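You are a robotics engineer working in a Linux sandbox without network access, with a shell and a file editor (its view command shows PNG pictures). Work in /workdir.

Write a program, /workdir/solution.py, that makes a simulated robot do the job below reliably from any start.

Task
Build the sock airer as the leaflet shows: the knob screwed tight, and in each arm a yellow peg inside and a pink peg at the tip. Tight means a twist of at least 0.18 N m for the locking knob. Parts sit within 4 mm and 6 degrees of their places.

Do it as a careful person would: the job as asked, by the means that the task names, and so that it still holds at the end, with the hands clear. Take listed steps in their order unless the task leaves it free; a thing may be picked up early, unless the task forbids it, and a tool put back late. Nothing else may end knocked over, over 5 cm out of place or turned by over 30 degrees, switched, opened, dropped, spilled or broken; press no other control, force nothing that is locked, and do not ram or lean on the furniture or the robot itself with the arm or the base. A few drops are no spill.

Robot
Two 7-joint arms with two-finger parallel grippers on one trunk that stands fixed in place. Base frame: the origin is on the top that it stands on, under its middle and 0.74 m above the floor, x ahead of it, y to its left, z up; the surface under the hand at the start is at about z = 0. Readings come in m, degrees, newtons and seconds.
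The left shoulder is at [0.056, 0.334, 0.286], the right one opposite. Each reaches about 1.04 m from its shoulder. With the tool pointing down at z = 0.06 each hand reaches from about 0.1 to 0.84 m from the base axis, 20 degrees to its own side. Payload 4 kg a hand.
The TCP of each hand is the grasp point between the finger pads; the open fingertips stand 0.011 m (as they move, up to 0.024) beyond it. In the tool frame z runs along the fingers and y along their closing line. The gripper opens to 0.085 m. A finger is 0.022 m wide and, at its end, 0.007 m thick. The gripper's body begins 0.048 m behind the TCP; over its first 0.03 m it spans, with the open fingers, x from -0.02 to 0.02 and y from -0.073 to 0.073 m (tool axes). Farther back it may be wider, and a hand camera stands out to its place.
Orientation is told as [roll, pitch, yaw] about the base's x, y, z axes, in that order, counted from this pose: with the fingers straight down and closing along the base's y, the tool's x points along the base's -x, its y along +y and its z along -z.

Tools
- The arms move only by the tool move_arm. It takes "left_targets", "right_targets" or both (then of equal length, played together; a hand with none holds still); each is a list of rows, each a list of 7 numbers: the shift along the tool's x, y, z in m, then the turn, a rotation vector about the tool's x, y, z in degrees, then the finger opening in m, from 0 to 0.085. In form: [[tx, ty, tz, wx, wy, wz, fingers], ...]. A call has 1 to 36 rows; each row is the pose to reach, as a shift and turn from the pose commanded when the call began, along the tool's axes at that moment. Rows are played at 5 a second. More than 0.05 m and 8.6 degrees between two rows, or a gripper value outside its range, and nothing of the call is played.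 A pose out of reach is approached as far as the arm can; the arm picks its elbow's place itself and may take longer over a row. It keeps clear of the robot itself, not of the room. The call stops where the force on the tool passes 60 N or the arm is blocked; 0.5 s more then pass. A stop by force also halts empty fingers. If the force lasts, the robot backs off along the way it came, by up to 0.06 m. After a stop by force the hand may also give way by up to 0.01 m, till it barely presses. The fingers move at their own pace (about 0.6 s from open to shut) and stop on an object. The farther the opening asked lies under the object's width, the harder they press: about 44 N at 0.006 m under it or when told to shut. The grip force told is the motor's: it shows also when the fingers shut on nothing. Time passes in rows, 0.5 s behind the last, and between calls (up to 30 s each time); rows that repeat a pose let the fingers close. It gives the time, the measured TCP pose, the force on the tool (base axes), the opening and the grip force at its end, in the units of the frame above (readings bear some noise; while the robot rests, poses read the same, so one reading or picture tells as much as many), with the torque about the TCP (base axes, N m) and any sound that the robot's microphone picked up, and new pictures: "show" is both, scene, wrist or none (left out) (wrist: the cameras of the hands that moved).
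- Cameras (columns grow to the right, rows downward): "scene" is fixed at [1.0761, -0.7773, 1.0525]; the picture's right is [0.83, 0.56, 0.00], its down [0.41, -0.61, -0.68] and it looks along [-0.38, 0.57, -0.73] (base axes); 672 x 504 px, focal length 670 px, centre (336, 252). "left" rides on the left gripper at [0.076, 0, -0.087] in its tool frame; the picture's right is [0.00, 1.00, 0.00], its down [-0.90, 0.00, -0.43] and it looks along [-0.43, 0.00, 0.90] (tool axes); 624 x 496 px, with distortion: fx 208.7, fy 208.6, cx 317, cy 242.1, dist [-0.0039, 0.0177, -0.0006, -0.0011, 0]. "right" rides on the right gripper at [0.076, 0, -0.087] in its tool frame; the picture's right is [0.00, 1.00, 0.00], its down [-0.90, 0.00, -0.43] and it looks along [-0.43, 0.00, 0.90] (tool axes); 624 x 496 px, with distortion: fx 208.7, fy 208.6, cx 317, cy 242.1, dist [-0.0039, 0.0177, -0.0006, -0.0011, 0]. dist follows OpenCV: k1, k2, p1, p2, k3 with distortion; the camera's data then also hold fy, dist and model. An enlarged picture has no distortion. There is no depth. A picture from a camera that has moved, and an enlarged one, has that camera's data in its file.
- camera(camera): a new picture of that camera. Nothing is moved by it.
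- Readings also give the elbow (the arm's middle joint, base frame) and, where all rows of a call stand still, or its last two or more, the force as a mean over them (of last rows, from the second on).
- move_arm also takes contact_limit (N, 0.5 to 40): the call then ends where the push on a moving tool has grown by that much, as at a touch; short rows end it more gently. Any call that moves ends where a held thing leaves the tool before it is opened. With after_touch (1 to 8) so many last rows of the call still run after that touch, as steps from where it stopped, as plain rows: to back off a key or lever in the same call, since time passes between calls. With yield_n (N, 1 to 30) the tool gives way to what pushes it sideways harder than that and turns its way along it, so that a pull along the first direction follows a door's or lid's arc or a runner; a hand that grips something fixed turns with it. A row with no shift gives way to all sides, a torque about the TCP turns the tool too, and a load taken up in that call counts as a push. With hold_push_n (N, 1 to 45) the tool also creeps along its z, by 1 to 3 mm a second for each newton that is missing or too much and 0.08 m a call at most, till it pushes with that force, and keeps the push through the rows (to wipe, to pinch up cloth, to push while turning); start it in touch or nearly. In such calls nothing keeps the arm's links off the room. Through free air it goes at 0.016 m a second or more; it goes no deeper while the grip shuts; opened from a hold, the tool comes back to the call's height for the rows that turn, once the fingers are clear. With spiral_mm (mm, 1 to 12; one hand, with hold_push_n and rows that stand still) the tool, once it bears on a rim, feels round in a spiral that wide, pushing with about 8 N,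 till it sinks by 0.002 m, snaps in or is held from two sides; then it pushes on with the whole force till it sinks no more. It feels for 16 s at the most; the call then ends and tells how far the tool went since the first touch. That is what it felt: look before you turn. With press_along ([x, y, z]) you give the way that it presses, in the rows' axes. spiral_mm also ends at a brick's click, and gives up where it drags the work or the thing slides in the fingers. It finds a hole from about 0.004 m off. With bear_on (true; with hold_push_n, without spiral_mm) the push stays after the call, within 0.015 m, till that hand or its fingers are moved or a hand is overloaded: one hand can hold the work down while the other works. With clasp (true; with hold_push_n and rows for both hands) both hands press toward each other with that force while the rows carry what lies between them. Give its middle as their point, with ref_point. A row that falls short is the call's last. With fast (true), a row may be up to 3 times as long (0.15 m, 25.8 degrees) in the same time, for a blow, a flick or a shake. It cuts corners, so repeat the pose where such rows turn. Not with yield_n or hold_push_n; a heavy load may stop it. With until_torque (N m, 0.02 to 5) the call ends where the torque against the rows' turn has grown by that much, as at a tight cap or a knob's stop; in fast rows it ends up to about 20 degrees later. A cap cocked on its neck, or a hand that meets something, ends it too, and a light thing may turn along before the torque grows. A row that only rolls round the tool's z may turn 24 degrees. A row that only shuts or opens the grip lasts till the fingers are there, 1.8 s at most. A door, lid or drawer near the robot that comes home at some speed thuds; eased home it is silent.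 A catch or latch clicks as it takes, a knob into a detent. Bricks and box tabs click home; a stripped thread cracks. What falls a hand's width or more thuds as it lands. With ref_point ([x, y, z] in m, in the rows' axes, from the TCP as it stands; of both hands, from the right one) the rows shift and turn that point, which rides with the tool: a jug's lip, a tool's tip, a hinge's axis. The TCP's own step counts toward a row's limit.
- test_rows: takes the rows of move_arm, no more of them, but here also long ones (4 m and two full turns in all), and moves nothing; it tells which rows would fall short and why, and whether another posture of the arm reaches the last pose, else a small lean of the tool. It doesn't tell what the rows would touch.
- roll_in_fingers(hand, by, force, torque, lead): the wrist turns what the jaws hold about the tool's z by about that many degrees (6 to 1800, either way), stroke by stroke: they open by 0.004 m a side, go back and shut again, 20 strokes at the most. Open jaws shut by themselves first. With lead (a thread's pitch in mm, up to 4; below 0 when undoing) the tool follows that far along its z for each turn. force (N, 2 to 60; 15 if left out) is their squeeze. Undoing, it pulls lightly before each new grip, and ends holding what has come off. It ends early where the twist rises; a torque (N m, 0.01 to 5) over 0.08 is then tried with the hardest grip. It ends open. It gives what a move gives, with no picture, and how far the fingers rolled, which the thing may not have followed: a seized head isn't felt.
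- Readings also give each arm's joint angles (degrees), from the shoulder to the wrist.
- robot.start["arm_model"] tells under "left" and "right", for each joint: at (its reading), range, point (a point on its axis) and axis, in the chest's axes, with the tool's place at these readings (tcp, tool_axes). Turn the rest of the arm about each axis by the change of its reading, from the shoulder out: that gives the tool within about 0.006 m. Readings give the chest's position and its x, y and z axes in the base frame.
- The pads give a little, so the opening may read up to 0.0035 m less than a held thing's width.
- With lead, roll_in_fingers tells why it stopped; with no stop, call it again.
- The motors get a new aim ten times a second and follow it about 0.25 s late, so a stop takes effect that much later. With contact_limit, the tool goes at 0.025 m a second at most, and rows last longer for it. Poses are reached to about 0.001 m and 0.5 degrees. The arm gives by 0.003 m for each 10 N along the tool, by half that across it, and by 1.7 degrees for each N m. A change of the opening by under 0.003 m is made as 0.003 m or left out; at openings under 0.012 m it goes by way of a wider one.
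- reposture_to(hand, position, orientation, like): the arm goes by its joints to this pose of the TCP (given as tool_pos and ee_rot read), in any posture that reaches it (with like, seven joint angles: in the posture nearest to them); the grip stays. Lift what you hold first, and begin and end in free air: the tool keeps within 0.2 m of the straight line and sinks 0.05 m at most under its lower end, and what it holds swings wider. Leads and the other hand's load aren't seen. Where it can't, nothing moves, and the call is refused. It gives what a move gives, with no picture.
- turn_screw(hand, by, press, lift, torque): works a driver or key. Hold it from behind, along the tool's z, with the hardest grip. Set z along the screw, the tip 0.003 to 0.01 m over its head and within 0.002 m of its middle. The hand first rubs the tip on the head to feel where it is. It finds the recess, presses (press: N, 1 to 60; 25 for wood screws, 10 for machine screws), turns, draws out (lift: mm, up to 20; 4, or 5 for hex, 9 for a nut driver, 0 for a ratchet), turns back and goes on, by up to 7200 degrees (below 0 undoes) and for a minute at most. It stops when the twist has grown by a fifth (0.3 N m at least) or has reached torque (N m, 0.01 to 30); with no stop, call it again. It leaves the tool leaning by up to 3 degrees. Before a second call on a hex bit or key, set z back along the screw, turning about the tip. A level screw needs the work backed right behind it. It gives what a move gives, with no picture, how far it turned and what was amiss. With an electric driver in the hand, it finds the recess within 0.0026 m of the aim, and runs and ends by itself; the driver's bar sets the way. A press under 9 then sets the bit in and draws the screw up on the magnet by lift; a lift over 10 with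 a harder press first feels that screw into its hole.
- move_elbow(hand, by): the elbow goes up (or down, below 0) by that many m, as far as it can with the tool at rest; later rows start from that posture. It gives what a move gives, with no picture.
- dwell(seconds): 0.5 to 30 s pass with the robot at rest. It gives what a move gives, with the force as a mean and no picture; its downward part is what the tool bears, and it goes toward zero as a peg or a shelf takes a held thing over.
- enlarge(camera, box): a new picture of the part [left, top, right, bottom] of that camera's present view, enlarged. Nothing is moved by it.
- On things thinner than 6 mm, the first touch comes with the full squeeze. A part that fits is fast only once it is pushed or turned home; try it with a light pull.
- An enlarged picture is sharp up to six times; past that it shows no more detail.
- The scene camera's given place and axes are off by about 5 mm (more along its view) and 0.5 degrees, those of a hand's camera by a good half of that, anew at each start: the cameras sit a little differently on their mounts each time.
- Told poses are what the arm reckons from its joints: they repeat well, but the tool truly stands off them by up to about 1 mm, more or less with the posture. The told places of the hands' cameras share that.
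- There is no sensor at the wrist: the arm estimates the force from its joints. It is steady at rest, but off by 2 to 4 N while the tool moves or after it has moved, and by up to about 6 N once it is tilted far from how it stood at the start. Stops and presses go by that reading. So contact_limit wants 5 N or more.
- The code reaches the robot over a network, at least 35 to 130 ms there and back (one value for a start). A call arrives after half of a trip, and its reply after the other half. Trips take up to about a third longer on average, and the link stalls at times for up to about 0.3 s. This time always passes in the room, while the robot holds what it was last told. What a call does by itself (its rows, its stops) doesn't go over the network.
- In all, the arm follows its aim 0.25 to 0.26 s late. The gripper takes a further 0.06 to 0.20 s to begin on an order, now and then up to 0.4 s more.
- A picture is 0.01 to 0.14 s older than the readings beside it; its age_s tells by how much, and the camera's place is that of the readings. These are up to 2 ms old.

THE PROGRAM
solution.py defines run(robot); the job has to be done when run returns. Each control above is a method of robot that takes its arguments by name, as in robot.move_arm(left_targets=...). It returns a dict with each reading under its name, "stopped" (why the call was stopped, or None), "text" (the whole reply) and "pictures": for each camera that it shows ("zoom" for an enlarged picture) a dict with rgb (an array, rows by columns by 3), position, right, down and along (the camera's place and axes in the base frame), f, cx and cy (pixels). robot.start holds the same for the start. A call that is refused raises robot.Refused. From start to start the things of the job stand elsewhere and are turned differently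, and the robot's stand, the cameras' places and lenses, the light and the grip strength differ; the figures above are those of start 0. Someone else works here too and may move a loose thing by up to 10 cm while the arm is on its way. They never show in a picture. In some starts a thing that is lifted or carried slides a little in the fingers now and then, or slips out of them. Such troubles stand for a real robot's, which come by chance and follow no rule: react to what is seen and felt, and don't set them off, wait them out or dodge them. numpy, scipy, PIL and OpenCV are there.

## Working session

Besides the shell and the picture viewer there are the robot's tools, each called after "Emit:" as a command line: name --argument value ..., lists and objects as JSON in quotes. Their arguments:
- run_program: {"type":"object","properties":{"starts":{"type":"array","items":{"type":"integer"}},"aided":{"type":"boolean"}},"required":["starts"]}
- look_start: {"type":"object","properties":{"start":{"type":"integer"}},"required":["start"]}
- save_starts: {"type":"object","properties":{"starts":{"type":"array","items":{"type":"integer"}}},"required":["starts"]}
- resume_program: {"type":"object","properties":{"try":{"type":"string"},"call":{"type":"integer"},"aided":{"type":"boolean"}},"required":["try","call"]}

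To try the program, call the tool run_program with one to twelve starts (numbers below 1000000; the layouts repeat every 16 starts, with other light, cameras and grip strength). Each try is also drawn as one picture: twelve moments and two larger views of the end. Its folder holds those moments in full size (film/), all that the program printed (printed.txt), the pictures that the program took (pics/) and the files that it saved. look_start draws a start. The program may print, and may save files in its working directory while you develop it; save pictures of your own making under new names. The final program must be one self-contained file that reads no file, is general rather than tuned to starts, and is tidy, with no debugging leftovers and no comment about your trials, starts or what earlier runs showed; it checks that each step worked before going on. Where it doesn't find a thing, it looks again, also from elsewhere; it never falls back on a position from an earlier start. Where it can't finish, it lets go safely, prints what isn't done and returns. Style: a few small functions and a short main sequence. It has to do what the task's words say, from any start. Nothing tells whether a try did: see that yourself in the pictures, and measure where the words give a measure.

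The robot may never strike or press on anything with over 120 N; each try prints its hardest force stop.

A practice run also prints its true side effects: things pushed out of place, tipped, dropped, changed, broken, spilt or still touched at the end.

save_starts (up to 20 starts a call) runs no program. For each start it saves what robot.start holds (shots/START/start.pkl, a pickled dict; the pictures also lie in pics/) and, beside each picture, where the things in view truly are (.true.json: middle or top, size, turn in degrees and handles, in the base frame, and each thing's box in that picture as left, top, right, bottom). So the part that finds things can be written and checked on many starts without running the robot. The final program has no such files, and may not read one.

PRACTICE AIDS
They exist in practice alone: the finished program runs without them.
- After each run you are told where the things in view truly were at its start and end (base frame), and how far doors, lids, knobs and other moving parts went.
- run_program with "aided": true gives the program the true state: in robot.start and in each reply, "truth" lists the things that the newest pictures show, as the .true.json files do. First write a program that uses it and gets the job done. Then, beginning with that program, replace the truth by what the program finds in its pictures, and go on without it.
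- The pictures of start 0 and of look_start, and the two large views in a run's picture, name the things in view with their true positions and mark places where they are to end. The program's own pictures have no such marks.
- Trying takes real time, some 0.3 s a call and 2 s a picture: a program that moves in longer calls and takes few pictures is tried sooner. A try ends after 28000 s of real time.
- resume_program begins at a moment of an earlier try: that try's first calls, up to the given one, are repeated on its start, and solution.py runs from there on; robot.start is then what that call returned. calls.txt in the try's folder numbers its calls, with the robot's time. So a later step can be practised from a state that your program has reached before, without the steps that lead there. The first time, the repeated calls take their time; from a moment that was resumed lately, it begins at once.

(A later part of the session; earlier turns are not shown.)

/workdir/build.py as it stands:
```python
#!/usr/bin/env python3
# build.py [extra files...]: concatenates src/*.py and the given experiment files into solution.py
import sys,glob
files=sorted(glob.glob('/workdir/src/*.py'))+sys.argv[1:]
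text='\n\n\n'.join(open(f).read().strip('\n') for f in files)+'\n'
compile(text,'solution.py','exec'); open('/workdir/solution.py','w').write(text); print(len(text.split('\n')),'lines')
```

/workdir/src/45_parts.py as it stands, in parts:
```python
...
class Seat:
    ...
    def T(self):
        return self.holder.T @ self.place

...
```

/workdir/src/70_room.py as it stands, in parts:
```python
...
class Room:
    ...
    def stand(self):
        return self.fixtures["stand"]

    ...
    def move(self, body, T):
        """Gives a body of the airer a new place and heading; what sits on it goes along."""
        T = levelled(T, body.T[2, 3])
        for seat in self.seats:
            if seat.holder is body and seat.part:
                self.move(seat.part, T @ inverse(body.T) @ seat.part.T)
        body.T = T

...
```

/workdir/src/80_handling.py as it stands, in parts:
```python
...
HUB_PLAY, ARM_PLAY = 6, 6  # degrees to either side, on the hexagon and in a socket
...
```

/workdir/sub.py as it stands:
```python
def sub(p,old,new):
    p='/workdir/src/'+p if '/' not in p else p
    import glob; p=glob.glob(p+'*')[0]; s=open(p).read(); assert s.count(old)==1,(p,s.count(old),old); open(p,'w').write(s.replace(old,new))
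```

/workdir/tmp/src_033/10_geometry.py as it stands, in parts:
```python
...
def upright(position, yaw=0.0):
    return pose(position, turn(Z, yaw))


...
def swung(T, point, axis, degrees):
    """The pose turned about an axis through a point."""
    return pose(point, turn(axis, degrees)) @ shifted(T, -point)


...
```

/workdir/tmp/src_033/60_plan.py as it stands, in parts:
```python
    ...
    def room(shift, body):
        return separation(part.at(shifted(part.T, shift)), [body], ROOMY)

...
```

Emit:
run_program --starts '[159,134,140,130]' --aided true

```text
start 159: the program ran to its end; ended at 1408 s after 631 calls; force stops 0; side effects: none; picture: runs/036_start159/film.png
truly, at the start (base frame, m): airer stand middle [0.457, -0.045, 0.077], turned -16.0 degrees; airer hub middle [0.449, 0.121, 0.017], turned 111.0 degrees; airer arm middle [0.635, -0.353, 0.023], turned 103.0 degrees; yellow sock peg middle [0.615, 0.129, 0.029], turned 90.0 degrees; pink sock peg middle [0.615, 0.173, 0.029], turned 90.0 degrees; airer arm middle [0.601, -0.387, 0.023], turned -80.0 degrees; yellow sock peg middle [0.615, 0.217, 0.029], turned 90.0 degrees; pink sock peg middle [0.607, 0.355, 0.024], turned -39.0 degrees; airer arm middle [0.546, -0.373, 0.023], turned 103.0 degrees; yellow sock peg middle [0.57, 0.173, 0.029], turned 90.0 degrees; pink sock peg middle [0.57, 0.129, 0.029], turned 90.0 degrees; airer arm middle [0.501, -0.383, 0.023], turned 103.0 degrees; yellow sock peg middle [0.548, 0.322, 0.024], turned 24.0 degrees; pink sock peg middle [0.57, 0.217, 0.029], turned 90.0 degrees; airer arm middle [0.456, -0.393, 0.023], turned 103.0 degrees; yellow sock peg middle [0.525, 0.129, 0.029], turned 90.0 degrees
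truly, at the end (base frame, m): airer stand middle [0.458, -0.041, 0.077], turned -21.0 degrees; airer hub middle [0.458, -0.041, 0.118], turned -18.0 degrees; airer arm middle [0.387, -0.018, 0.125], turned 162.0 degrees; yellow sock peg middle [0.615, 0.129, 0.029], turned 90.0 degrees; pink sock peg middle [0.615, 0.173, 0.029], turned 90.0 degrees; airer arm middle [0.403, -0.09, 0.125], turned -138.0 degrees; yellow sock peg middle [0.615, 0.217, 0.029], turned 90.0 degrees; pink sock peg middle [0.607, 0.355, 0.024], turned -39.0 degrees; airer arm middle [0.473, -0.113, 0.125], turned -78.0 degrees; yellow sock peg middle [0.57, 0.173, 0.029], turned 90.0 degrees; pink sock peg middle [0.57, 0.129, 0.029], turned 90.0 degrees; airer arm middle [0.442, 0.031, 0.125], turned 102.0 degrees; yellow sock peg middle [0.548, 0.322, 0.024], turned 24.0 degrees; pink sock peg middle [0.57, 0.217, 0.029], turned 90.0 degrees; airer arm middle [0.528, -0.063, 0.125], turned -18.0 degrees; yellow sock peg middle [0.525, 0.129, 0.029], turned 90.0 degrees
 real 2085s

start 134: the program ran to its end; ended at 982 s after 496 calls; force stops 0; side effects: none; picture: runs/036_start134/film.png
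truly, at the start (base frame, m): airer stand middle [0.488, -0.054, 0.077], turned -13.0 degrees; airer hub middle [0.445, 0.195, 0.017], turned 90.0 degrees; airer arm middle [0.638, -0.302, 0.023], turned 96.0 degrees; yellow sock peg middle [0.613, 0.119, 0.024], turned 126.0 degrees; pink sock peg middle [0.615, 0.223, 0.029], turned 90.0 degrees; airer arm middle [0.617, -0.404, 0.008], turned -85.0 degrees; yellow sock peg middle [0.615, 0.267, 0.029], turned 90.0 degrees; pink sock peg middle [0.615, 0.311, 0.029], turned 90.0 degrees; airer arm middle [0.547, -0.312, 0.023], turned 96.0 degrees; yellow sock peg middle [0.57, 0.223, 0.029], turned 90.0 degrees; pink sock peg middle [0.57, 0.179, 0.029], turned 90.0 degrees; airer arm middle [0.495, -0.298, 0.023], turned -90.0 degrees; yellow sock peg middle [0.57, 0.311, 0.029], turned 90.0 degrees; pink sock peg middle [0.57, 0.267, 0.029], turned 90.0 degrees; airer arm middle [0.456, -0.322, 0.023], turned 96.0 degrees; yellow sock peg middle [0.561, 0.084, 0.024], turned 119.0 degrees
truly, at the end (base frame, m): airer stand middle [0.488, -0.05, 0.077], turned -17.0 degrees; airer hub middle [0.488, -0.05, 0.118], turned -13.0 degrees; airer arm middle [0.56, -0.067, 0.125], turned -13.0 degrees; yellow sock peg middle [0.613, 0.119, 0.024], turned 126.0 degrees; pink sock peg middle [0.615, 0.223, 0.029], turned 90.0 degrees; airer arm middle [0.438, -0.103, 0.125], turned -133.0 degrees; yellow sock peg middle [0.615, 0.267, 0.029], turned 90.0 degrees; pink sock peg middle [0.615, 0.311, 0.029], turned 90.0 degrees; airer arm middle [0.467, 0.021, 0.125], turned 107.0 degrees; yellow sock peg middle [0.57, 0.223, 0.029], turned 90.0 degrees; pink sock peg middle [0.57, 0.179, 0.029], turned 90.0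 degrees; airer arm middle [0.509, -0.12, 0.125], turned -73.0 degrees; yellow sock peg middle [0.57, 0.311, 0.029], turned 90.0 degrees; pink sock peg middle [0.57, 0.267, 0.029], turned 90.0 degrees; airer arm middle [0.416, -0.032, 0.125], turned 167.0 degrees; yellow sock peg middle [0.561, 0.084, 0.024], turned 119.0 degrees
 real 1418s

start 140: the program ran to its end; ended at 1003 s after 499 calls; force stops 0; side effects: none; picture: runs/036_start140/film.png
truly, at the start (base frame, m): airer stand middle [0.505, -0.126, 0.077], turned 137.0 degrees; airer hub middle [0.452, 0.119, 0.017], turned -126.0 degrees; airer arm middle [0.636, -0.363, 0.023], turned 99.0 degrees; yellow sock peg middle [0.615, 0.129, 0.029], turned 90.0 degrees; pink sock peg middle [0.615, 0.173, 0.029], turned 90.0 degrees; airer arm middle [0.591, -0.371, 0.023], turned 99.0 degrees; yellow sock peg middle [0.615, 0.217, 0.029], turned 90.0 degrees; pink sock peg middle [0.608, 0.371, 0.024], turned -70.0 degrees; airer arm middle [0.545, -0.378, 0.023], turned 99.0 degrees; yellow sock peg middle [0.57, 0.173, 0.029], turned 90.0 degrees; pink sock peg middle [0.57, 0.129, 0.029], turned 90.0 degrees; airer arm middle [0.502, -0.254, 0.01], turned 4.0 degrees; yellow sock peg middle [0.556, 0.369, 0.024], turned -77.0 degrees; pink sock peg middle [0.57, 0.217, 0.029], turned 90.0 degrees; airer arm middle [0.455, -0.392, 0.023], turned 99.0 degrees; yellow sock peg middle [0.523, 0.095, 0.028], turned 121.0 degrees
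truly, at the end (base frame, m): airer stand middle [0.506, -0.125, 0.077], turned 135.0 degrees; airer hub middle [0.507, -0.124, 0.118], turned -165.0 degrees; airer arm middle [0.559, -0.176, 0.125], turned -45.0 degrees; yellow sock peg middle [0.615, 0.129, 0.029], turned 90.0 degrees; pink sock peg middle [0.615, 0.173, 0.029], turned 90.0 degrees; airer arm middle [0.454, -0.072, 0.125], turned 135.0 degrees; yellow sock peg middle [0.615, 0.217, 0.029], turned 90.0 degrees; pink sock peg middle [0.608, 0.371, 0.024], turned -70.0 degrees; airer arm middle [0.488, -0.195, 0.125], turned -105.0 degrees; yellow sock peg middle [0.57, 0.173, 0.029], turned 90.0 degrees; pink sock peg middle [0.57, 0.129, 0.029], turned 90.0 degrees; airer arm middle [0.436, -0.143, 0.125], turned -165.0 degrees; yellow sock peg middle [0.556, 0.369, 0.024], turned -77.0 degrees; pink sock peg middle [0.57, 0.217, 0.029], turned 90.0 degrees; airer arm middle [0.525, -0.053, 0.126], turned 75.0 degrees; yellow sock peg middle [0.523, 0.095, 0.028], turned 121.0 degrees
 real 1447s

start 130: the program ran to its end; ended at 1092 s after 561 calls; force stops 0; side effects: none; picture: runs/036_start130/film.png
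truly, at the start (base frame, m): airer stand middle [0.582, -0.103, 0.077], turned -117.0 degrees; airer hub middle [0.445, 0.145, 0.017], turned 90.0 degrees; airer arm middle [0.656, -0.304, 0.02], turned -107.0 degrees; yellow sock peg middle [0.615, 0.129, 0.029], turned 90.0 degrees; pink sock peg middle [0.615, 0.173, 0.029], turned 90.0 degrees; airer arm middle [0.615, -0.44, 0.02], turned 82.0 degrees; yellow sock peg middle [0.615, 0.217, 0.029], turned 90.0 degrees; pink sock peg middle [0.575, 0.373, 0.024], turned 160.0 degrees; airer arm middle [0.553, -0.385, 0.023], turned 90.0 degrees; yellow sock peg middle [0.57, 0.173, 0.029], turned 90.0 degrees; pink sock peg middle [0.57, 0.129, 0.029], turned 90.0 degrees; airer arm middle [0.507, -0.385, 0.023], turned 90.0 degrees; yellow sock peg middle [0.57, 0.261, 0.029], turned 90.0 degrees; pink sock peg middle [0.57, 0.217, 0.029], turned 90.0 degrees; airer arm middle [0.461, -0.385, 0.023], turned 90.0 degrees; yellow sock peg middle [0.525, 0.129, 0.029], turned 90.0 degrees
truly, at the end (base frame, m): airer stand middle [0.581, -0.1, 0.077], turned -121.0 degrees; airer hub middle [0.581, -0.1, 0.118], turned 122.0 degrees; airer arm middle [0.655, -0.098, 0.126], turned 2.0 degrees; yellow sock peg middle [0.615, 0.129, 0.029], turned 90.0 degrees; pink sock peg middle [0.615, 0.173, 0.029], turned 90.0 degrees; airer arm middle [0.546, -0.165, 0.125], turned -118.0 degrees; yellow sock peg middle [0.615, 0.217, 0.029], turned 90.0 degrees; pink sock peg middle [0.575, 0.373, 0.024], turned 160.0 degrees; airer arm middle [0.62, -0.163, 0.125], turned -58.0 degrees; yellow sock peg middle [0.57, 0.173, 0.029], turned 90.0 degrees; pink sock peg middle [0.57, 0.129, 0.029], turned 90.0 degrees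; airer arm middle [0.542, -0.038, 0.125], turned 122.0 degrees; yellow sock peg middle [0.57, 0.261, 0.029], turned 90.0 degrees; pink sock peg middle [0.57, 0.217, 0.029], turned 90.0 degrees; airer arm middle [0.507, -0.102, 0.125], turned -178.0 degrees; yellow sock peg middle [0.525, 0.129, 0.029], turned 90.0 degrees
189:fingers did not get part. real 1611s
```

```bash
cd /workdir && for s in 159 134 140 130; do echo "== $s"; grep -E "STATE|TWIST|>> (slacken|centre_hub|take_arm|drive_home)|<< screw|roll_in|!!" runs/036_start$s/trace.txt | cut -c1-330; done
```

```text
== 159
 359.9/ 503 STATE review model [ 0.8  0.1  0.  -0.3 -0.2 -0.   0.1] stand 44.5 truth [('stand', 44.0), ('hub', 45.0), ('arm', 45.0), ('arm', 45.0), ('arm', 45.0), ('arm', 45.0), ('arm', 45.0)]
 359.9/ 503 TWIST 6
 386.8/ 530 STATE review model [ 5.6 -0.2 -0.2 -0.1  0.1  0.2  0.1] stand 44.5 truth [('stand', 44.0), ('hub', 50.0), ('arm', 50.0), ('arm', 50.0), ('arm', 50.0), ('arm', 50.0), ('arm', 50.0)]
 388.8/ 534 STATE review model [ 5.6 -0.3 -0.2 -0.1  0.1  0.1  0.1] stand 44.5 truth [('stand', 44.0), ('hub', 50.0), ('arm', 50.0), ('arm', 50.0), ('arm', 50.0), ('arm', 50.0), ('arm', 50.0)]
 388.8/ 534 >> centre_hub  hub
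 388.8/ 534 >> take_arm  arm
 412.3/ 570 STATE review model [-0.5 -0.2 -0.1 -0.3  0.1  0.1  0.2] stand 44.5 truth [('stand', 44.0), ('hub', 44.0), ('arm', 44.0), ('arm', 44.0), ('arm', 44.0), ('arm', 44.0), ('arm', 44.0)]
 412.3/ 570 TWIST -7
 428.7/ 590 STATE review model [-6.3 -0.1 -0.1 -0.4  0.1  0.1  0.3] stand 44.5 truth [('stand', 44.0), ('hub', 38.0), ('arm', 38.0), ('arm', 38.0), ('arm', 38.0), ('arm', 38.0), ('arm', 38.0)]
 526.0/ 727    c357 l roll_in_fingers screw<leave_in_seat p=[456.4 -45.3 176.8] F=[-0.6  1.3 -0.1] op=48.9 [ 17.  50. -55.  75.  41.  76. 163.] 
 586.8/ 808    c358 l roll_in_fingers screw<leave_in_seat p=[457.1 -45.4 174.2] F=[ 1.1  0.7 -0.6] op=48.9 [ 17.  50. -54.  75.  40.  75. 164.] 
 641.3/ 899    c359 l roll_in_fingers screw<leave_in_seat p=[457.5 -44.9 173.8] F=[0.6 1.9 0.4] op=48.9 [ 27.  42. -31.  76.  22.  68.  78.] the twist at the wrist rose to the torque asked for
 653.4/ 922    c360 l roll_in_fingers screw<leave_in_seat p=[457.5 -45.  173.8] F=[ 0.   1.  -1.1] op=48.9 [ 27.  42. -31.  76.  22.  68.  80.] the twist at the wrist rose to the torque asked for
 653.4/ 922 << screw True
 664.7/ 932 STATE review model [-5.9 -0.1 -0.  -0.   0.1  0.   0.2] stand 44.5 truth [('stand', 44.0), ('hub', 39.0), ('arm', 39.0), ('arm', 39.0), ('arm', 39.0), ('arm', 39.0), ('arm', 39.0)]
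 664.7/ 932 >> centre_hub  hub
 664.7/ 932 >> slacken  locking knob
 713.3/1023    c375 l roll_in_fingers slacken<centre_hub p=[457.1 -45.  175.2] F=[-0.5  0.6 -0.6] op=50.1 [  58.   40.   28.   77.  -19.   68. -132.] 
 726.7/1036 STATE review model [-5.8 -0.1 -0.1 -0.4  0.1  0.2  0.3] stand 44.5 truth [('stand', 44.0), ('hub', 39.0), ('arm', 39.0), ('arm', 39.0), ('arm', 39.0), ('arm', 39.0), ('arm', 39.0)]
 726.7/1036 >> take_arm  arm
 748.0/1069 >> drive_home  locking knob
 783.5/1137    c405 r roll_in_fingers screw<drive_home p=[456.9 -45.1 173.5] F=[ 0.2 -0.7 -0.1] op=48.9 [ 36.  31.   1.  90.  -1.  59. -29.] the twist at the wrist rose to the torque asked for
 795.2/1161    c406 r roll_in_fingers screw<drive_home p=[456.9 -45.1 173.6] F=[-0.8  0.  -1.1] op=48.9 [ 36.  31.   1.  90.  -1.  59. -31.] the twist at the wrist rose to the torque asked for
 795.2/1161 << screw True
 797.8/1166 STATE review model [-3.3  0.1  0.  -0.2 -0.  -0.   0.2] stand 44.5 truth [('stand', 44.0), ('hub', 42.0), ('arm', 41.0), ('arm', 41.0), ('arm', 41.0), ('arm', 41.0), ('arm', 42.0)]
 797.8/1166 >> centre_hub  hub
 797.8/1166 >> slacken  locking knob
 849.0/1250    c420 l roll_in_fingers slacken<centre_hub p=[456.9 -45.3 174.3] F=[ 0.2  1.2 -1.1] op=50.7 [  53.   38.   18.   78.  -12.   65. -139.] 
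 861.0/1261 STATE review model [ 2.2 -0.2 -0.1 -0.3  0.1  0.4  0.2] stand 44.5 truth [('stand', 44.0), ('hub', 47.0), ('arm', 47.0), ('arm', 47.0), ('arm', 47.0), ('arm', 47.0), ('arm', 47.0)]
 861.0/1261 >> take_arm  arm
 889.0/1297 >> drive_home  locking knob
 913.8/1348    c453 l roll_in_fingers screw<drive_home p=[457.2 -45.1 175. ] F=[ 0.7  2.3 -1.5] op=50.7 [ 18.  49. -52.  75.  38.  74.  64.] the twist at the wrist rose to the torque asked for
 925.6/1369    c454 l roll_in_fingers screw<drive_home p=[457.3 -45.  175. ] F=[ 0.3  1.  -1.4] op=50.7 [ 18.  49. -52.  75.  38.  74.  66.] the twist at the wrist rose to the torque asked for
 925.6/1369 << screw True
 950.2/1395 STATE review model [-4.  -0.1  0.  -0.   0.   0.1 -0. ] stand 44.5 truth [('stand', 44.0), ('hub', 41.0), ('arm', 41.0), ('arm', 41.0), ('arm', 41.0), ('arm', 41.0), ('arm', 41.0)]
 950.2/1395 >> centre_hub  hub
 950.2/1395 >> slacken  locking knob
1000.6/1480    c470 l roll_in_fingers slacken<centre_hub p=[456.9 -45.3 174.4] F=[-0.7  1.1 -0.8] op=50.7 [  59.   40.   29.   78.  -20.   67. -131.] 
1013.8/1492 STATE review model [ 2.1 -0.2 -0.2 -0.3  0.2  0.3  0.2] stand 44.5 truth [('stand', 44.0), ('hub', 47.0), ('arm', 47.0), ('arm', 47.0), ('arm', 47.0), ('arm', 47.0), ('arm', 47.0)]
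1013.8/1492 >> take_arm  arm
1036.4/1524 >> drive_home  locking knob
1072.5/1591    c502 r roll_in_fingers screw<drive_home p=[456.7 -44.5 173.7] F=[-0.2 -0.1  0.1] op=50.7 [ 56.  34.  32.  90. -19.  62. -92.] the twist at the wrist rose to the torque asked for
1084.2/1610    c503 r roll_in_fingers screw<drive_home p=[456.6 -44.2 173.8] F=[-0.6 -0.1  0. ] op=50.7 [ 56.  34.  32.  90. -19.  62. -94.] the twist at the wrist rose to the torque asked for
1084.2/1610 << screw True
1086.7/1614 STATE review model [-3.7  0.  -0.3 -0.  -0.3  0.2  0.2] stand 44.5 truth [('stand', 44.0), ('hub', 41.0), ('arm', 41.0), ('arm', 41.0), ('arm', 41.0), ('arm', 41.0), ('arm', 41.0)]
1086.7/1614 >> centre_hub  hub
1086.7/1614 >> slacken  locking knob
1139.2/1701    c517 l roll_in_fingers slacken<centre_hub p=[456.7 -45.  174.2] F=[-1.6  1.1 -2.2] op=50.7 [  53.   39.   17.   77.  -12.   66. -139.] 
1152.6/1712 STATE review model [ 4.9 -0.3 -0.2 -0.2  0.2  0.4  0.2] stand 44.5 truth [('stand', 44.0), ('hub', 50.0), ('arm', 50.0), ('arm', 50.0), ('arm', 50.0), ('arm', 50.0), ('arm', 50.0)]
1152.6/1712 >> take_arm  arm
1175.3/1741 >> drive_home  locking knob
1211.6/1802    c547 r roll_in_fingers screw<drive_home p=[456.2 -44.4 174.7] F=[-0.3 -0.9 -1.3] op=50.7 [ 56.  33.  33.  91. -20.  61. -93.] the twist at the wrist rose to the torque asked for
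1223.3/1822    c548 r roll_in_fingers screw<drive_home p=[456.2 -44.5 174.8] F=[-0.4 -0.4 -1.9] op=50.7 [ 57.  33.  33.  91. -20.  61. -95.] the twist at the wrist rose to the torque asked for
1223.3/1822 << screw True
1225.8/1828 STATE review model [-3.4 -0.   0.2  0.1 -0.   0.  -0.1] stand 44.5 truth [('stand', 43.0), ('hub', 41.0), ('arm', 41.0), ('arm', 41.0), ('arm', 41.0), ('arm', 41.0), ('arm', 41.0)]
1225.8/1828 TWIST -14
1258.8/1860 STATE review model [-11.8   0.9   0.1  -0.2  -5.   -0.1   1. ] stand 44.5 truth [('stand', 38.0), ('hub', 33.0), ('arm', 28.0), ('arm', 33.0), ('arm', 34.0), ('arm', 33.0), ('arm', 34.0)]
1261.7/1863 STATE review model [-11.8   1.1   0.1  -0.2  -5.   -0.1   1. ] stand 44.5 truth [('stand', 38.0), ('hub', 33.0), ('arm', 28.0), ('arm', 33.0), ('arm', 34.0), ('arm', 33.0), ('arm', 34.0)]
1261.7/1863 >> take_arm  arm
1277.2/1882 >> centre_hub  hub
1277.2/1882 >> slacken  locking knob
1306.4/1942    c593 r roll_in_fingers slacken<centre_hub p=[457.2 -41.1 173.8] F=[-0.8  0.  -0.7] op=50.7 [ -1.  54. -74.  88.  52.  78. 147.] 
1318.2/1952 STATE review model [-0.6 -0.1 -0.1  0.2  0.1  0.1 -0.2] stand 44.5 truth [('stand', 38.0), ('hub', 44.0), ('arm', 44.0), ('arm', 44.0), ('arm', 44.0), ('arm', 44.0), ('arm', 44.0)]
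1318.2/1952 >> take_arm  arm
1345.4/1990 >> drive_home  locking knob
1371.1/2040    c623 l roll_in_fingers screw<drive_home p=[457.9 -41.1 174.7] F=[ 1.2  1.4 -0.8] op=50.7 [ 15.  50. -58.  76.  42.  76.  76.] the twist at the wrist rose to the torque asked for
1382.9/2059    c624 l roll_in_fingers screw<drive_home p=[457.9 -41.1 174.7] F=[ 0.3  1.4 -1.2] op=50.7 [ 15.  50. -58.  76.  42.  76.  78.] the twist at the wrist rose to the torque asked for
1382.9/2059 << screw True
1407.5/2085 STATE review model [-2.4 -0.1 -0.1  0.   0.1  0.  -0. ] stand 44.5 truth [('stand', 39.0), ('hub', 42.0), ('arm', 42.0), ('arm', 42.0), ('arm', 42.0), ('arm', 42.0), ('arm', 42.0)]
== 134
 357.3/ 515 STATE review model [-0.3  0.2  0.1 -0.6 -0.2 -0.1  0.2] stand 46.9 truth [('stand', 47.0), ('hub', 47.0), ('arm', 47.0), ('arm', 47.0), ('arm', 47.0), ('arm', 47.0), ('arm', 47.0)]
 357.3/ 515 TWIST 6
 385.9/ 545 STATE review model [ 4.8 -0.3 -0.4 -0.1  0.2  0.1  0.1] stand 46.9 truth [('stand', 47.0), ('hub', 52.0), ('arm', 52.0), ('arm', 52.0), ('arm', 52.0), ('arm', 52.0), ('arm', 52.0)]
 388.9/ 549 STATE review model [ 4.8 -0.3 -0.2 -0.1  0.2  0.1  0.1] stand 46.9 truth [('stand', 47.0), ('hub', 52.0), ('arm', 52.0), ('arm', 52.0), ('arm', 52.0), ('arm', 52.0), ('arm', 52.0)]
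 388.9/ 549 >> centre_hub  hub
 388.9/ 549 >> take_arm  arm
 411.8/ 584 STATE review model [-0.9  0.2 -0.1 -0.5 -0.   0.   0.1] stand 46.9 truth [('stand', 47.0), ('hub', 46.0), ('arm', 46.0), ('arm', 46.0), ('arm', 46.0), ('arm', 46.0), ('arm', 46.0)]
 411.8/ 584 TWIST -7
 426.5/ 601 STATE review model [-6.3 -0.1 -0.2 -0.2  0.1  0.1  0.2] stand 46.9 truth [('stand', 47.0), ('hub', 41.0), ('arm', 41.0), ('arm', 41.0), ('arm', 41.0), ('arm', 41.0), ('arm', 41.0)]
 528.6/ 731    c363 l roll_in_fingers screw<leave_in_seat p=[486.8 -52.8 179.4] F=[ 0.2 -0.1  0. ] op=50.8 [ 19.  51. -52.  69.  40.  77. 166.] 
 588.2/ 806    c364 l roll_in_fingers screw<leave_in_seat p=[488.  -52.9 177.8] F=[ 0.3 -0.4  0.9] op=50.8 [ 19.  50. -49.  69.  37.  75. 158.] 
 647.8/ 897    c365 l roll_in_fingers screw<leave_in_seat p=[487.9 -53.1 175.6] F=[-1.3  0.1  0.4] op=50.8 [ 19.  50. -49.  69.  37.  75. 158.] 
 669.3/ 933    c366 l roll_in_fingers screw<leave_in_seat p=[487.9 -53.3 176.1] F=[-0.8 -0.2  0.5] op=50.0 [ 37.  42. -10.  70.   7.  68.   9.] the twist at the wrist rose to the torque asked for
 669.3/ 933 << screw True
 683.3/ 947 STATE review model [-5.1 -0.1 -0.1  0.   0.1 -0.   0. ] stand 46.9 truth [('stand', 47.0), ('hub', 42.0), ('arm', 42.0), ('arm', 42.0), ('arm', 42.0), ('arm', 42.0), ('arm', 42.0)]
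 683.3/ 947 >> centre_hub  hub
 683.3/ 947 >> slacken  locking knob
 733.2/1031    c382 l roll_in_fingers slacken<centre_hub p=[487.8 -52.9 174.6] F=[ 0.  -0.3  0.9] op=50.8 [  48.   42.   12.   70.   -9.   69. -112.] 
 745.0/1043 STATE review model [ 0.2 -0.2 -0.1 -0.3  0.1  0.3  0.2] stand 46.9 truth [('stand', 47.0), ('hub', 47.0), ('arm', 47.0), ('arm', 47.0), ('arm', 47.0), ('arm', 47.0), ('arm', 47.0)]
 745.0/1043 >> take_arm  arm
 767.4/1074 >> drive_home  locking knob
 803.5/1136    c414 r roll_in_fingers screw<drive_home p=[488.2 -53.4 174.8] F=[ 1.  -1.1  1.6] op=50.8 [ 43.  34.  17.  85. -10.  62. -60.] the twist at the wrist rose to the torque asked for
 815.5/1155    c415 r roll_in_fingers screw<drive_home p=[488.4 -53.8 174.9] F=[-0.5 -1.3  0. ] op=50.8 [ 44.  34.  19.  85. -11.  62. -67.] the twist at the wrist rose to the torque asked for
 815.5/1155 << screw True
 818.3/1161 STATE review model [-2.3  0.2 -0.1 -0.1  0.  -0.   0. ] stand 46.9 truth [('stand', 46.0), ('hub', 45.0), ('arm', 45.0), ('arm', 45.0), ('arm', 45.0), ('arm', 45.0), ('arm', 45.0)]
 818.3/1161 TWIST -14
 832.0/1180 STATE review model [-6.5  0.1 -0.1 -0.  -7.9  0.   0. ] stand 46.9 truth [('stand', 42.0), ('hub', 41.0), ('arm', 41.0), ('arm', 41.0), ('arm', 41.0), ('arm', 41.0), ('arm', 33.0)]
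 834.3/1183 STATE review model [-6.5  0.1 -0.1 -0.  -7.9  0.1  0. ] stand 46.9 truth [('stand', 42.0), ('hub', 41.0), ('arm', 41.0), ('arm', 41.0), ('arm', 41.0), ('arm', 41.0), ('arm', 33.0)]
 834.3/1183 >> take_arm  arm
 849.9/1202 >> centre_hub  hub
 849.9/1202 >> slacken  locking knob
 878.1/1262    c455 r roll_in_fingers slacken<centre_hub p=[487.7 -49.1 174.8] F=[-0.1 -2.2 -1.6] op=50.0 [  5.  44. -51.  83.  35.  69. 164.] 
 890.0/1273 STATE review model [-6.2 -0.2 -0.   0.   0.   0.1 -0.2] stand 46.9 truth [('stand', 42.0), ('hub', 41.0), ('arm', 41.0), ('arm', 41.0), ('arm', 41.0), ('arm', 41.0), ('arm', 41.0)]
 890.0/1273 >> take_arm  arm
 920.4/1314 >> drive_home  locking knob
 946.3/1370    c488 l roll_in_fingers screw<drive_home p=[488.4 -49.2 173.2] F=[-0.4 -0.5 -0.3] op=50.0 [ 19.  51. -50.  68.  37.  76.  73.] the twist at the wrist rose to the torque asked for
 958.2/1392    c489 l roll_in_fingers screw<drive_home p=[488.4 -49.2 173.3] F=[-1.5 -0.8  1. ] op=49.1 [ 18.  52. -51.  68.  38.  77.  79.] the twist at the wrist rose to the torque asked for
 958.2/1392 << screw True
 982.4/1418 STATE review model [-0.2  0.1 -0.  -0.1  0.1  0.  -0.2] stand 46.7 truth [('stand', 43.0), ('hub', 47.0), ('arm', 47.0), ('arm', 47.0), ('arm', 47.0), ('arm', 47.0), ('arm', 47.0)]
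== 140
 401.2/ 578 STATE review model [-0.2  0.1 -0.2 -0.1 -0.1  0.3  0.2] stand 16.5 truth [('stand', 17.0), ('hub', 16.0), ('arm', 16.0), ('arm', 16.0), ('arm', 16.0), ('arm', 16.0), ('arm', 16.0)]
 401.2/ 578 TWIST 6
 427.5/ 604 STATE review model [ 4.5 -0.2 -0.2 -0.1  0.3  0.5  0.1] stand 16.5 truth [('stand', 17.0), ('hub', 21.0), ('arm', 21.0), ('arm', 21.0), ('arm', 21.0), ('arm', 21.0), ('arm', 21.0)]
 430.2/ 608 STATE review model [ 4.5 -0.2 -0.2 -0.1  0.3  0.4  0.1] stand 16.5 truth [('stand', 17.0), ('hub', 21.0), ('arm', 21.0), ('arm', 21.0), ('arm', 21.0), ('arm', 21.0), ('arm', 21.0)]
 430.2/ 608 >> centre_hub  hub
 430.2/ 608 >> take_arm  arm
 462.2/ 644 STATE review model [-0.1 -0.3 -0.2 -0.1  0.2  0.4  0.1] stand 16.5 truth [('stand', 16.0), ('hub', 16.0), ('arm', 16.0), ('arm', 16.0), ('arm', 16.0), ('arm', 16.0), ('arm', 16.0)]
 462.2/ 644 TWIST -7
 477.5/ 661 STATE review model [-5.9 -0.1 -0.1  0.1  0.2  0.3 -0.1] stand 16.5 truth [('stand', 16.0), ('hub', 10.0), ('arm', 10.0), ('arm', 10.0), ('arm', 10.0), ('arm', 10.0), ('arm', 10.0)]
 575.9/ 781    c374 l roll_in_fingers screw<leave_in_seat p=[ 504.1 -126.6  175.3] F=[ 2.2 -1.6 -0.9] op=50.8 [ 32.  56. -41.  50.  34.  82. 161.] 
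 636.9/ 860    c375 l roll_in_fingers screw<leave_in_seat p=[ 503.9 -125.9  173.1] F=[-0.1 -1.3 -2. ] op=50.8 [ 32.  56. -40.  50.  33.  82. 162.] 
 706.1/ 966    c376 l roll_in_fingers screw<leave_in_seat p=[ 504.3 -126.3  171. ] F=[ 1.9 -0.4  0.2] op=50.8 [ 39.  52. -18.  52.  16.  77.  62.] the twist at the wrist rose to the torque asked for
 717.9/ 985    c377 l roll_in_fingers screw<leave_in_seat p=[ 504.3 -126.3  170.9] F=[-0.1 -0.2 -2.4] op=50.8 [ 39.  52. -19.  52.  16.  77.  65.] the twist at the wrist rose to the torque asked for
 717.9/ 985 << screw True
 730.8/ 998 STATE review model [-5.2 -0.1  0.  -0.  -0.   0.1  0. ] stand 16.5 truth [('stand', 16.0), ('hub', 11.0), ('arm', 11.0), ('arm', 11.0), ('arm', 11.0), ('arm', 11.0), ('arm', 11.0)]
 730.8/ 998 >> centre_hub  hub
 730.8/ 998 >> slacken  locking knob
 759.8/1055    c392 r roll_in_fingers slacken<centre_hub p=[ 504.  -126.5  175.6] F=[ 1.4 -0.3 -1.1] op=50.4 [ -8.  44. -58.  88.  40.  70. 138.] 
 763.9/1061 STATE review model [-5.1  0.1  0.4  0.3 -0.1 -0.4 -0.1] stand 16.5 truth [('stand', 16.0), ('hub', 11.0), ('arm', 11.0), ('arm', 11.0), ('arm', 11.0), ('arm', 11.0), ('arm', 11.0)]
 763.9/1061 >> take_arm  arm
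 791.0/1094 >> drive_home  locking knob
 834.6/1173    c419 r roll_in_fingers screw<drive_home p=[ 503.1 -126.3  173.6] F=[ 0.7 -0.9  0.8] op=50.0 [ 37.  32.  19.  91. -12.  59. -54.] the twist at the wrist rose to the torque asked for
 846.2/1196    c420 r roll_in_fingers screw<drive_home p=[ 503.1 -126.1  173.7] F=[ 1.2 -1.1 -0.7] op=48.8 [ 37.  32.  20.  91. -12.  60. -57.] the twist at the wrist rose to the torque asked for
 846.2/1196 << screw True
 848.6/1201 STATE review model [ 0.2 -0.1  0.1 -0.1 -0.2  0.1  0.2] stand 16.5 truth [('stand', 17.0), ('hub', 16.0), ('arm', 17.0), ('arm', 16.0), ('arm', 17.0), ('arm', 16.0), ('arm', 16.0)]
 848.6/1201 TWIST -14
 865.1/1222 STATE review model [-4.9  0.  -0.  -8.  -0.1  0.3  0.1] stand 16.5 truth [('stand', 12.0), ('hub', 11.0), ('arm', 12.0), ('arm', 3.0), ('arm', 11.0), ('arm', 11.0), ('arm', 11.0)]
 867.0/1225 STATE review model [-4.9  0.  -0.  -8.  -0.1  0.3  0.2] stand 16.5 truth [('stand', 12.0), ('hub', 11.0), ('arm', 12.0), ('arm', 3.0), ('arm', 11.0), ('arm', 11.0), ('arm', 11.0)]
 867.0/1225 >> take_arm  arm
 882.0/1243 >> centre_hub  hub
 882.0/1243 >> slacken  locking knob
 909.5/1296    c462 r roll_in_fingers slacken<centre_hub p=[ 505.4 -123.2  173.4] F=[-0.1 -0.7  0. ] op=50.4 [ -1.  39. -44.  88.  29.  65. 148.] 
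 913.5/1302 STATE review model [-4.6  0.1  0.4  0.2 -0.1 -0.5 -0.1] stand 16.5 truth [('stand', 12.0), ('hub', 12.0), ('arm', 12.0), ('arm', 12.0), ('arm', 12.0), ('arm', 12.0), ('arm', 12.0)]
 913.5/1302 >> take_arm  arm
 944.0/1341 >> drive_home  locking knob
 987.8/1419    c494 r roll_in_fingers screw<drive_home p=[ 506.2 -124.2  174.4] F=[ 0.4 -0.3  0.4] op=50.0 [ 38.  32.  20.  89. -12.  60. -59.] the twist at the wrist rose to the torque asked for
 999.5/1441    c495 r roll_in_fingers screw<drive_home p=[ 506.2 -124.2  174.5] F=[ 0.   0.3 -1. ] op=48.8 [ 38.  32.  21.  89. -12.  61. -62.] the twist at the wrist rose to the torque asked for
 999.5/1441 << screw True
1002.5/1447 STATE review model [-1.   0.1  0.2 -0.  -0.   0.  -0.1] stand 16.5 truth [('stand', 15.0), ('hub', 15.0), ('arm', 15.0), ('arm', 15.0), ('arm', 15.0), ('arm', 15.0), ('arm', 15.0)]
== 130
 189.4/ 253 !! Looking again: the fingers did not get the part.
 412.8/ 584 STATE review model [-0.8 -0.1 -0.   0.4  0.   0.1 -0.1] stand 2.3 truth [('stand', 3.0), ('hub', 2.0), ('arm', 2.0), ('arm', 2.0), ('arm', 2.0), ('arm', 2.0), ('arm', 2.0)]
 412.8/ 584 TWIST 6
 427.5/ 601 STATE review model [ 4.9 -0.   0.   0.4  0.  -0.  -0.1] stand 2.3 truth [('stand', 3.0), ('hub', 7.0), ('arm', 7.0), ('arm', 7.0), ('arm', 7.0), ('arm', 7.0), ('arm', 7.0)]
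 429.5/ 604 STATE review model [ 4.9 -0.1  0.   0.4  0.1 -0.  -0.1] stand 2.3 truth [('stand', 3.0), ('hub', 7.0), ('arm', 7.0), ('arm', 7.0), ('arm', 7.0), ('arm', 7.0), ('arm', 7.0)]
 429.5/ 604 >> centre_hub  hub
 429.5/ 604 >> take_arm  arm
 448.2/ 631 STATE review model [-0.2 -0.1  0.   0.3  0.  -0.  -0.1] stand 2.3 truth [('stand', 3.0), ('hub', 2.0), ('arm', 2.0), ('arm', 2.0), ('arm', 2.0), ('arm', 2.0), ('arm', 2.0)]
 448.2/ 631 TWIST -7
 463.1/ 647 STATE review model [-4.8 -0.2  0.   0.3 -0.   0.  -0.1] stand 2.3 truth [('stand', 3.0), ('hub', 58.0), ('arm', 58.0), ('arm', 58.0), ('arm', 58.0), ('arm', 58.0), ('arm', 58.0)]
 496.4/ 688 >> drive_home  locking knob
 576.0/ 781    c406 r roll_in_fingers screw<drive_home p=[ 580.7 -102.8  179.4] F=[-0.6  1.   0.6] op=50.8 [  41.   44.   35.   72.  -25.   72. -164.] 
 636.0/ 859    c407 r roll_in_fingers screw<drive_home p=[ 580.9 -102.4  176.6] F=[-2.5  0.9 -1.6] op=50.8 [  43.   44.   37.   71.  -26.   73. -164.] 
 702.7/ 960    c408 r roll_in_fingers screw<drive_home p=[ 581.1 -102.6  174.8] F=[-1.3  1.4 -0.6] op=51.2 [ 22.  42.  -3.  70.   3.  68. -15.] the twist at the wrist rose to the torque asked for
 714.7/ 983    c409 r roll_in_fingers screw<drive_home p=[ 580.9 -102.6  174.8] F=[-1.   2.5 -0.1] op=50.0 [ 23.  41.  -1.  70.   2.  68. -22.] the twist at the wrist rose to the torque asked for
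 714.7/ 983 << screw True
 717.4/ 988 STATE review model [-5.  -0.   0.1  0.  -0.1 -0.   0.6] stand 2.3 truth [('stand', 3.0), ('hub', 57.0), ('arm', 57.0), ('arm', 57.0), ('arm', 57.0), ('arm', 57.0), ('arm', 57.0)]
 717.4/ 988 >> centre_hub  hub
 717.4/ 988 >> slacken  locking knob
 744.4/1047    c419 r roll_in_fingers slacken<centre_hub p=[ 580.8 -103.7  175.3] F=[-1.5  2.   1. ] op=48.7 [  0.  51. -50.  70.  38.  76. 163.] 
 755.9/1058 STATE review model [-4.9  0.2  0.1  0.3 -0.3 -0.1 -0.2] stand 2.3 truth [('stand', 3.0), ('hub', 58.0), ('arm', 58.0), ('arm', 58.0), ('arm', 58.0), ('arm', 58.0), ('arm', 58.0)]
 755.9/1058 >> take_arm  arm
 785.0/1095 >> drive_home  locking knob
 826.5/1167    c449 r roll_in_fingers screw<drive_home p=[ 581.6 -103.1  173.4] F=[-1.1  1.8 -0.8] op=48.7 [ 18.  42. -10.  71.   7.  67. -33.] the twist at the wrist rose to the torque asked for
 838.2/1194    c450 r roll_in_fingers screw<drive_home p=[ 581.5 -103.1  173.3] F=[0.  1.1 1.8] op=48.7 [ 19.  42.  -9.  71.   6.  67. -35.] the twist at the wrist rose to the torque asked for
 838.2/1194 << screw True
 840.8/1198 STATE review model [-2.8 -0.1 -0.   0.2 -0.   0.   0.1] stand 2.3 truth [('stand', 2.0), ('hub', 0.0), ('arm', 0.0), ('arm', 0.0), ('arm', 0.0), ('arm', 0.0), ('arm', 0.0)]
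 840.8/1198 TWIST -14
 855.8/1218 STATE review model [-10.9  -0.3  -5.3   0.    0.   -0.    0.1] stand 2.3 truth [('stand', 59.0), ('hub', 51.0), ('arm', 51.0), ('arm', 51.0), ('arm', 51.0), ('arm', 51.0), ('arm', 46.0)]
 857.9/1221 STATE review model [-11.   -0.2  -5.1   0.2   0.2   0.1  -0.1] stand 2.3 truth [('stand', 59.0), ('hub', 51.0), ('arm', 51.0), ('arm', 51.0), ('arm', 51.0), ('arm', 51.0), ('arm', 46.0)]
 857.9/1221 >> take_arm  arm
 870.5/1233 >> centre_hub  hub
 870.5/1233 >> slacken  locking knob
 911.5/1311    c489 r roll_in_fingers slacken<centre_hub p=[ 580.7 -100.1  175.2] F=[-1.4  1.8 -0.1] op=50.8 [ 14.  44. -20.  69.  14.  70.  29.] 
 914.8/1316 STATE review model [ 1.9 -0.2 -0.1  0.1  0.1  0.2 -0.1] stand 2.3 truth [('stand', 59.0), ('hub', 4.0), ('arm', 4.0), ('arm', 4.0), ('arm', 4.0), ('arm', 4.0), ('arm', 4.0)]
 914.8/1316 >> take_arm  arm
 935.2/1346 >> drive_home  locking knob
 959.8/1394    c516 r roll_in_fingers screw<drive_home p=[580.3 -99.4 173.5] F=[ 0.3  1.  -0.9] op=50.8 [ 30.  41.  12.  71.  -9.  68. -72.] the twist at the wrist rose to the torque asked for
 971.5/1414    c517 r roll_in_fingers screw<drive_home p=[580.2 -99.1 173.5] F=[-0.8  2.2  0.1] op=50.8 [ 30.  41.  12.  71.  -9.  68. -74.] the twist at the wrist rose to the torque asked for
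 971.5/1414 << screw True
 986.2/1428 STATE review model [-5.  -0.1 -0.1 -0.   0.   0.1  0. ] stand 2.3 truth [('stand', 59.0), ('hub', 57.0), ('arm', 57.0), ('arm', 57.0), ('arm', 57.0), ('arm', 57.0), ('arm', 57.0)]
 986.2/1428 >> centre_hub  hub
 986.2/1428 >> slacken  locking knob
1018.0/1494    c530 r roll_in_fingers slacken<centre_hub p=[580.5 -99.9 174.6] F=[-0.4  1.3 -1.4] op=50.8 [ 12.  44. -23.  70.  16.  70. 147.] 
1022.2/1500 STATE review model [ 2.1 -0.  -0.1 -0.2  0.   0.2  0.3] stand 2.3 truth [('stand', 59.0), ('hub', 5.0), ('arm', 5.0), ('arm', 5.0), ('arm', 5.0), ('arm', 5.0), ('arm', 5.0)]
1022.2/1500 >> take_arm  arm
1041.8/1528 >> drive_home  locking knob
1075.7/1587    c556 r roll_in_fingers screw<drive_home p=[580.4 -99.3 174. ] F=[-2.2  0.6 -0.2] op=50.8 [ 31.  42.  14.  71.  -9.  69. -24.] the twist at the wrist rose to the torque asked for
1087.4/1606    c557 r roll_in_fingers screw<drive_home p=[580.4 -99.4 174.1] F=[-0.2  1.6 -0.2] op=50.8 [ 31.  42.  14.  71.  -9.  69. -26.] the twist at the wrist rose to the torque asked for
1087.4/1606 << screw True
1091.5/1611 STATE review model [-0.7 -0.  -0.1  0.  -0.4  0.   0. ] stand 2.3 truth [('stand', 59.0), ('hub', 2.0), ('arm', 2.0), ('arm', 2.0), ('arm', 2.0), ('arm', 2.0), ('arm', 2.0)]
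```

```bash
cd /workdir && python3 - <<'E'
from sub import sub
sub('80','''HUB_PLAY, ARM_PLAY = 6, 6  # degrees to either side, on the hexagon and in a socket
''','''HUB_PLAY, ARM_PLAY = 6, 6  # degrees to either side, on the hexagon and in a socket
HUB_LEAD = 2  # degrees that the hub is set ahead, since the knob drags it along
''')
sub('80','''    twist, rocking = np.clip(seat.swing, -HUB_PLAY, HUB_PLAY), np.array([0, 0.5, 1, 0.5, 0, -0.5, -1, -0.5, 0])
    poses = [swung(hand.T, seat.T[:3, 3], Z, angle - twist) for angle in (HUB_PLAY + ARM_PLAY) * rocking]
''','''    twist, rocking = np.clip(seat.swing, -HUB_PLAY, HUB_PLAY), np.array([0, 0.5, 1, 0.5, 0, -0.5, -1, -0.5])
    poses = [swung(hand.T, seat.T[:3, 3], Z, angle - twist) for angle in (*(HUB_PLAY + ARM_PLAY) * rocking, HUB_LEAD)]
''')
sub('80','''    room.move(seat.part, seat.part.T @ upright((0, 0, 0), -twist))
    room.stand.T = room.stand.T @ upright((0, 0, 0), seat.swing)
''','''    room.stand.T = room.stand.T @ upright((0, 0, 0), seat.swing - twist)
    room.move(seat.part, seat.part.T @ upright((0, 0, 0), HUB_LEAD - twist))
''')
E
sed -n '/^def centre_hub/,/^def deliver/p' src/80_handling.py; python3 build.py exp/dbg.py
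```

```text
def centre_hub(room, seat):
    """Turns the hub back by an arm, with the knob slack, and rocks it to both sides in case the stand has turned too."""
    seat.drives += 1
    for knob_seat in room.seats_for(KNOBS):
        slacken(room, knob_seat)
    hand = take_arm(room, min(room.seats_for(ARMS), key=lambda other: (other.drives, other.part.middle[0])))
    twist, rocking = np.clip(seat.swing, -HUB_PLAY, HUB_PLAY), np.array([0, 0.5, 1, 0.5, 0, -0.5, -1, -0.5])
    poses = [swung(hand.T, seat.T[:3, 3], Z, angle - twist) for angle in (*(HUB_PLAY + ARM_PLAY) * rocking, HUB_LEAD)]
    hand.play(through([hand.T, *poses]), contact_limit=15)
    hand.trim(poses[-1])
    room.stand.T = room.stand.T @ upright((0, 0, 0), seat.swing - twist)
    room.move(seat.part, seat.part.T @ upright((0, 0, 0), HUB_LEAD - twist))
    let_go(hand, AROUND_ARM)


def deliver(room, hand):
2310 lines
```

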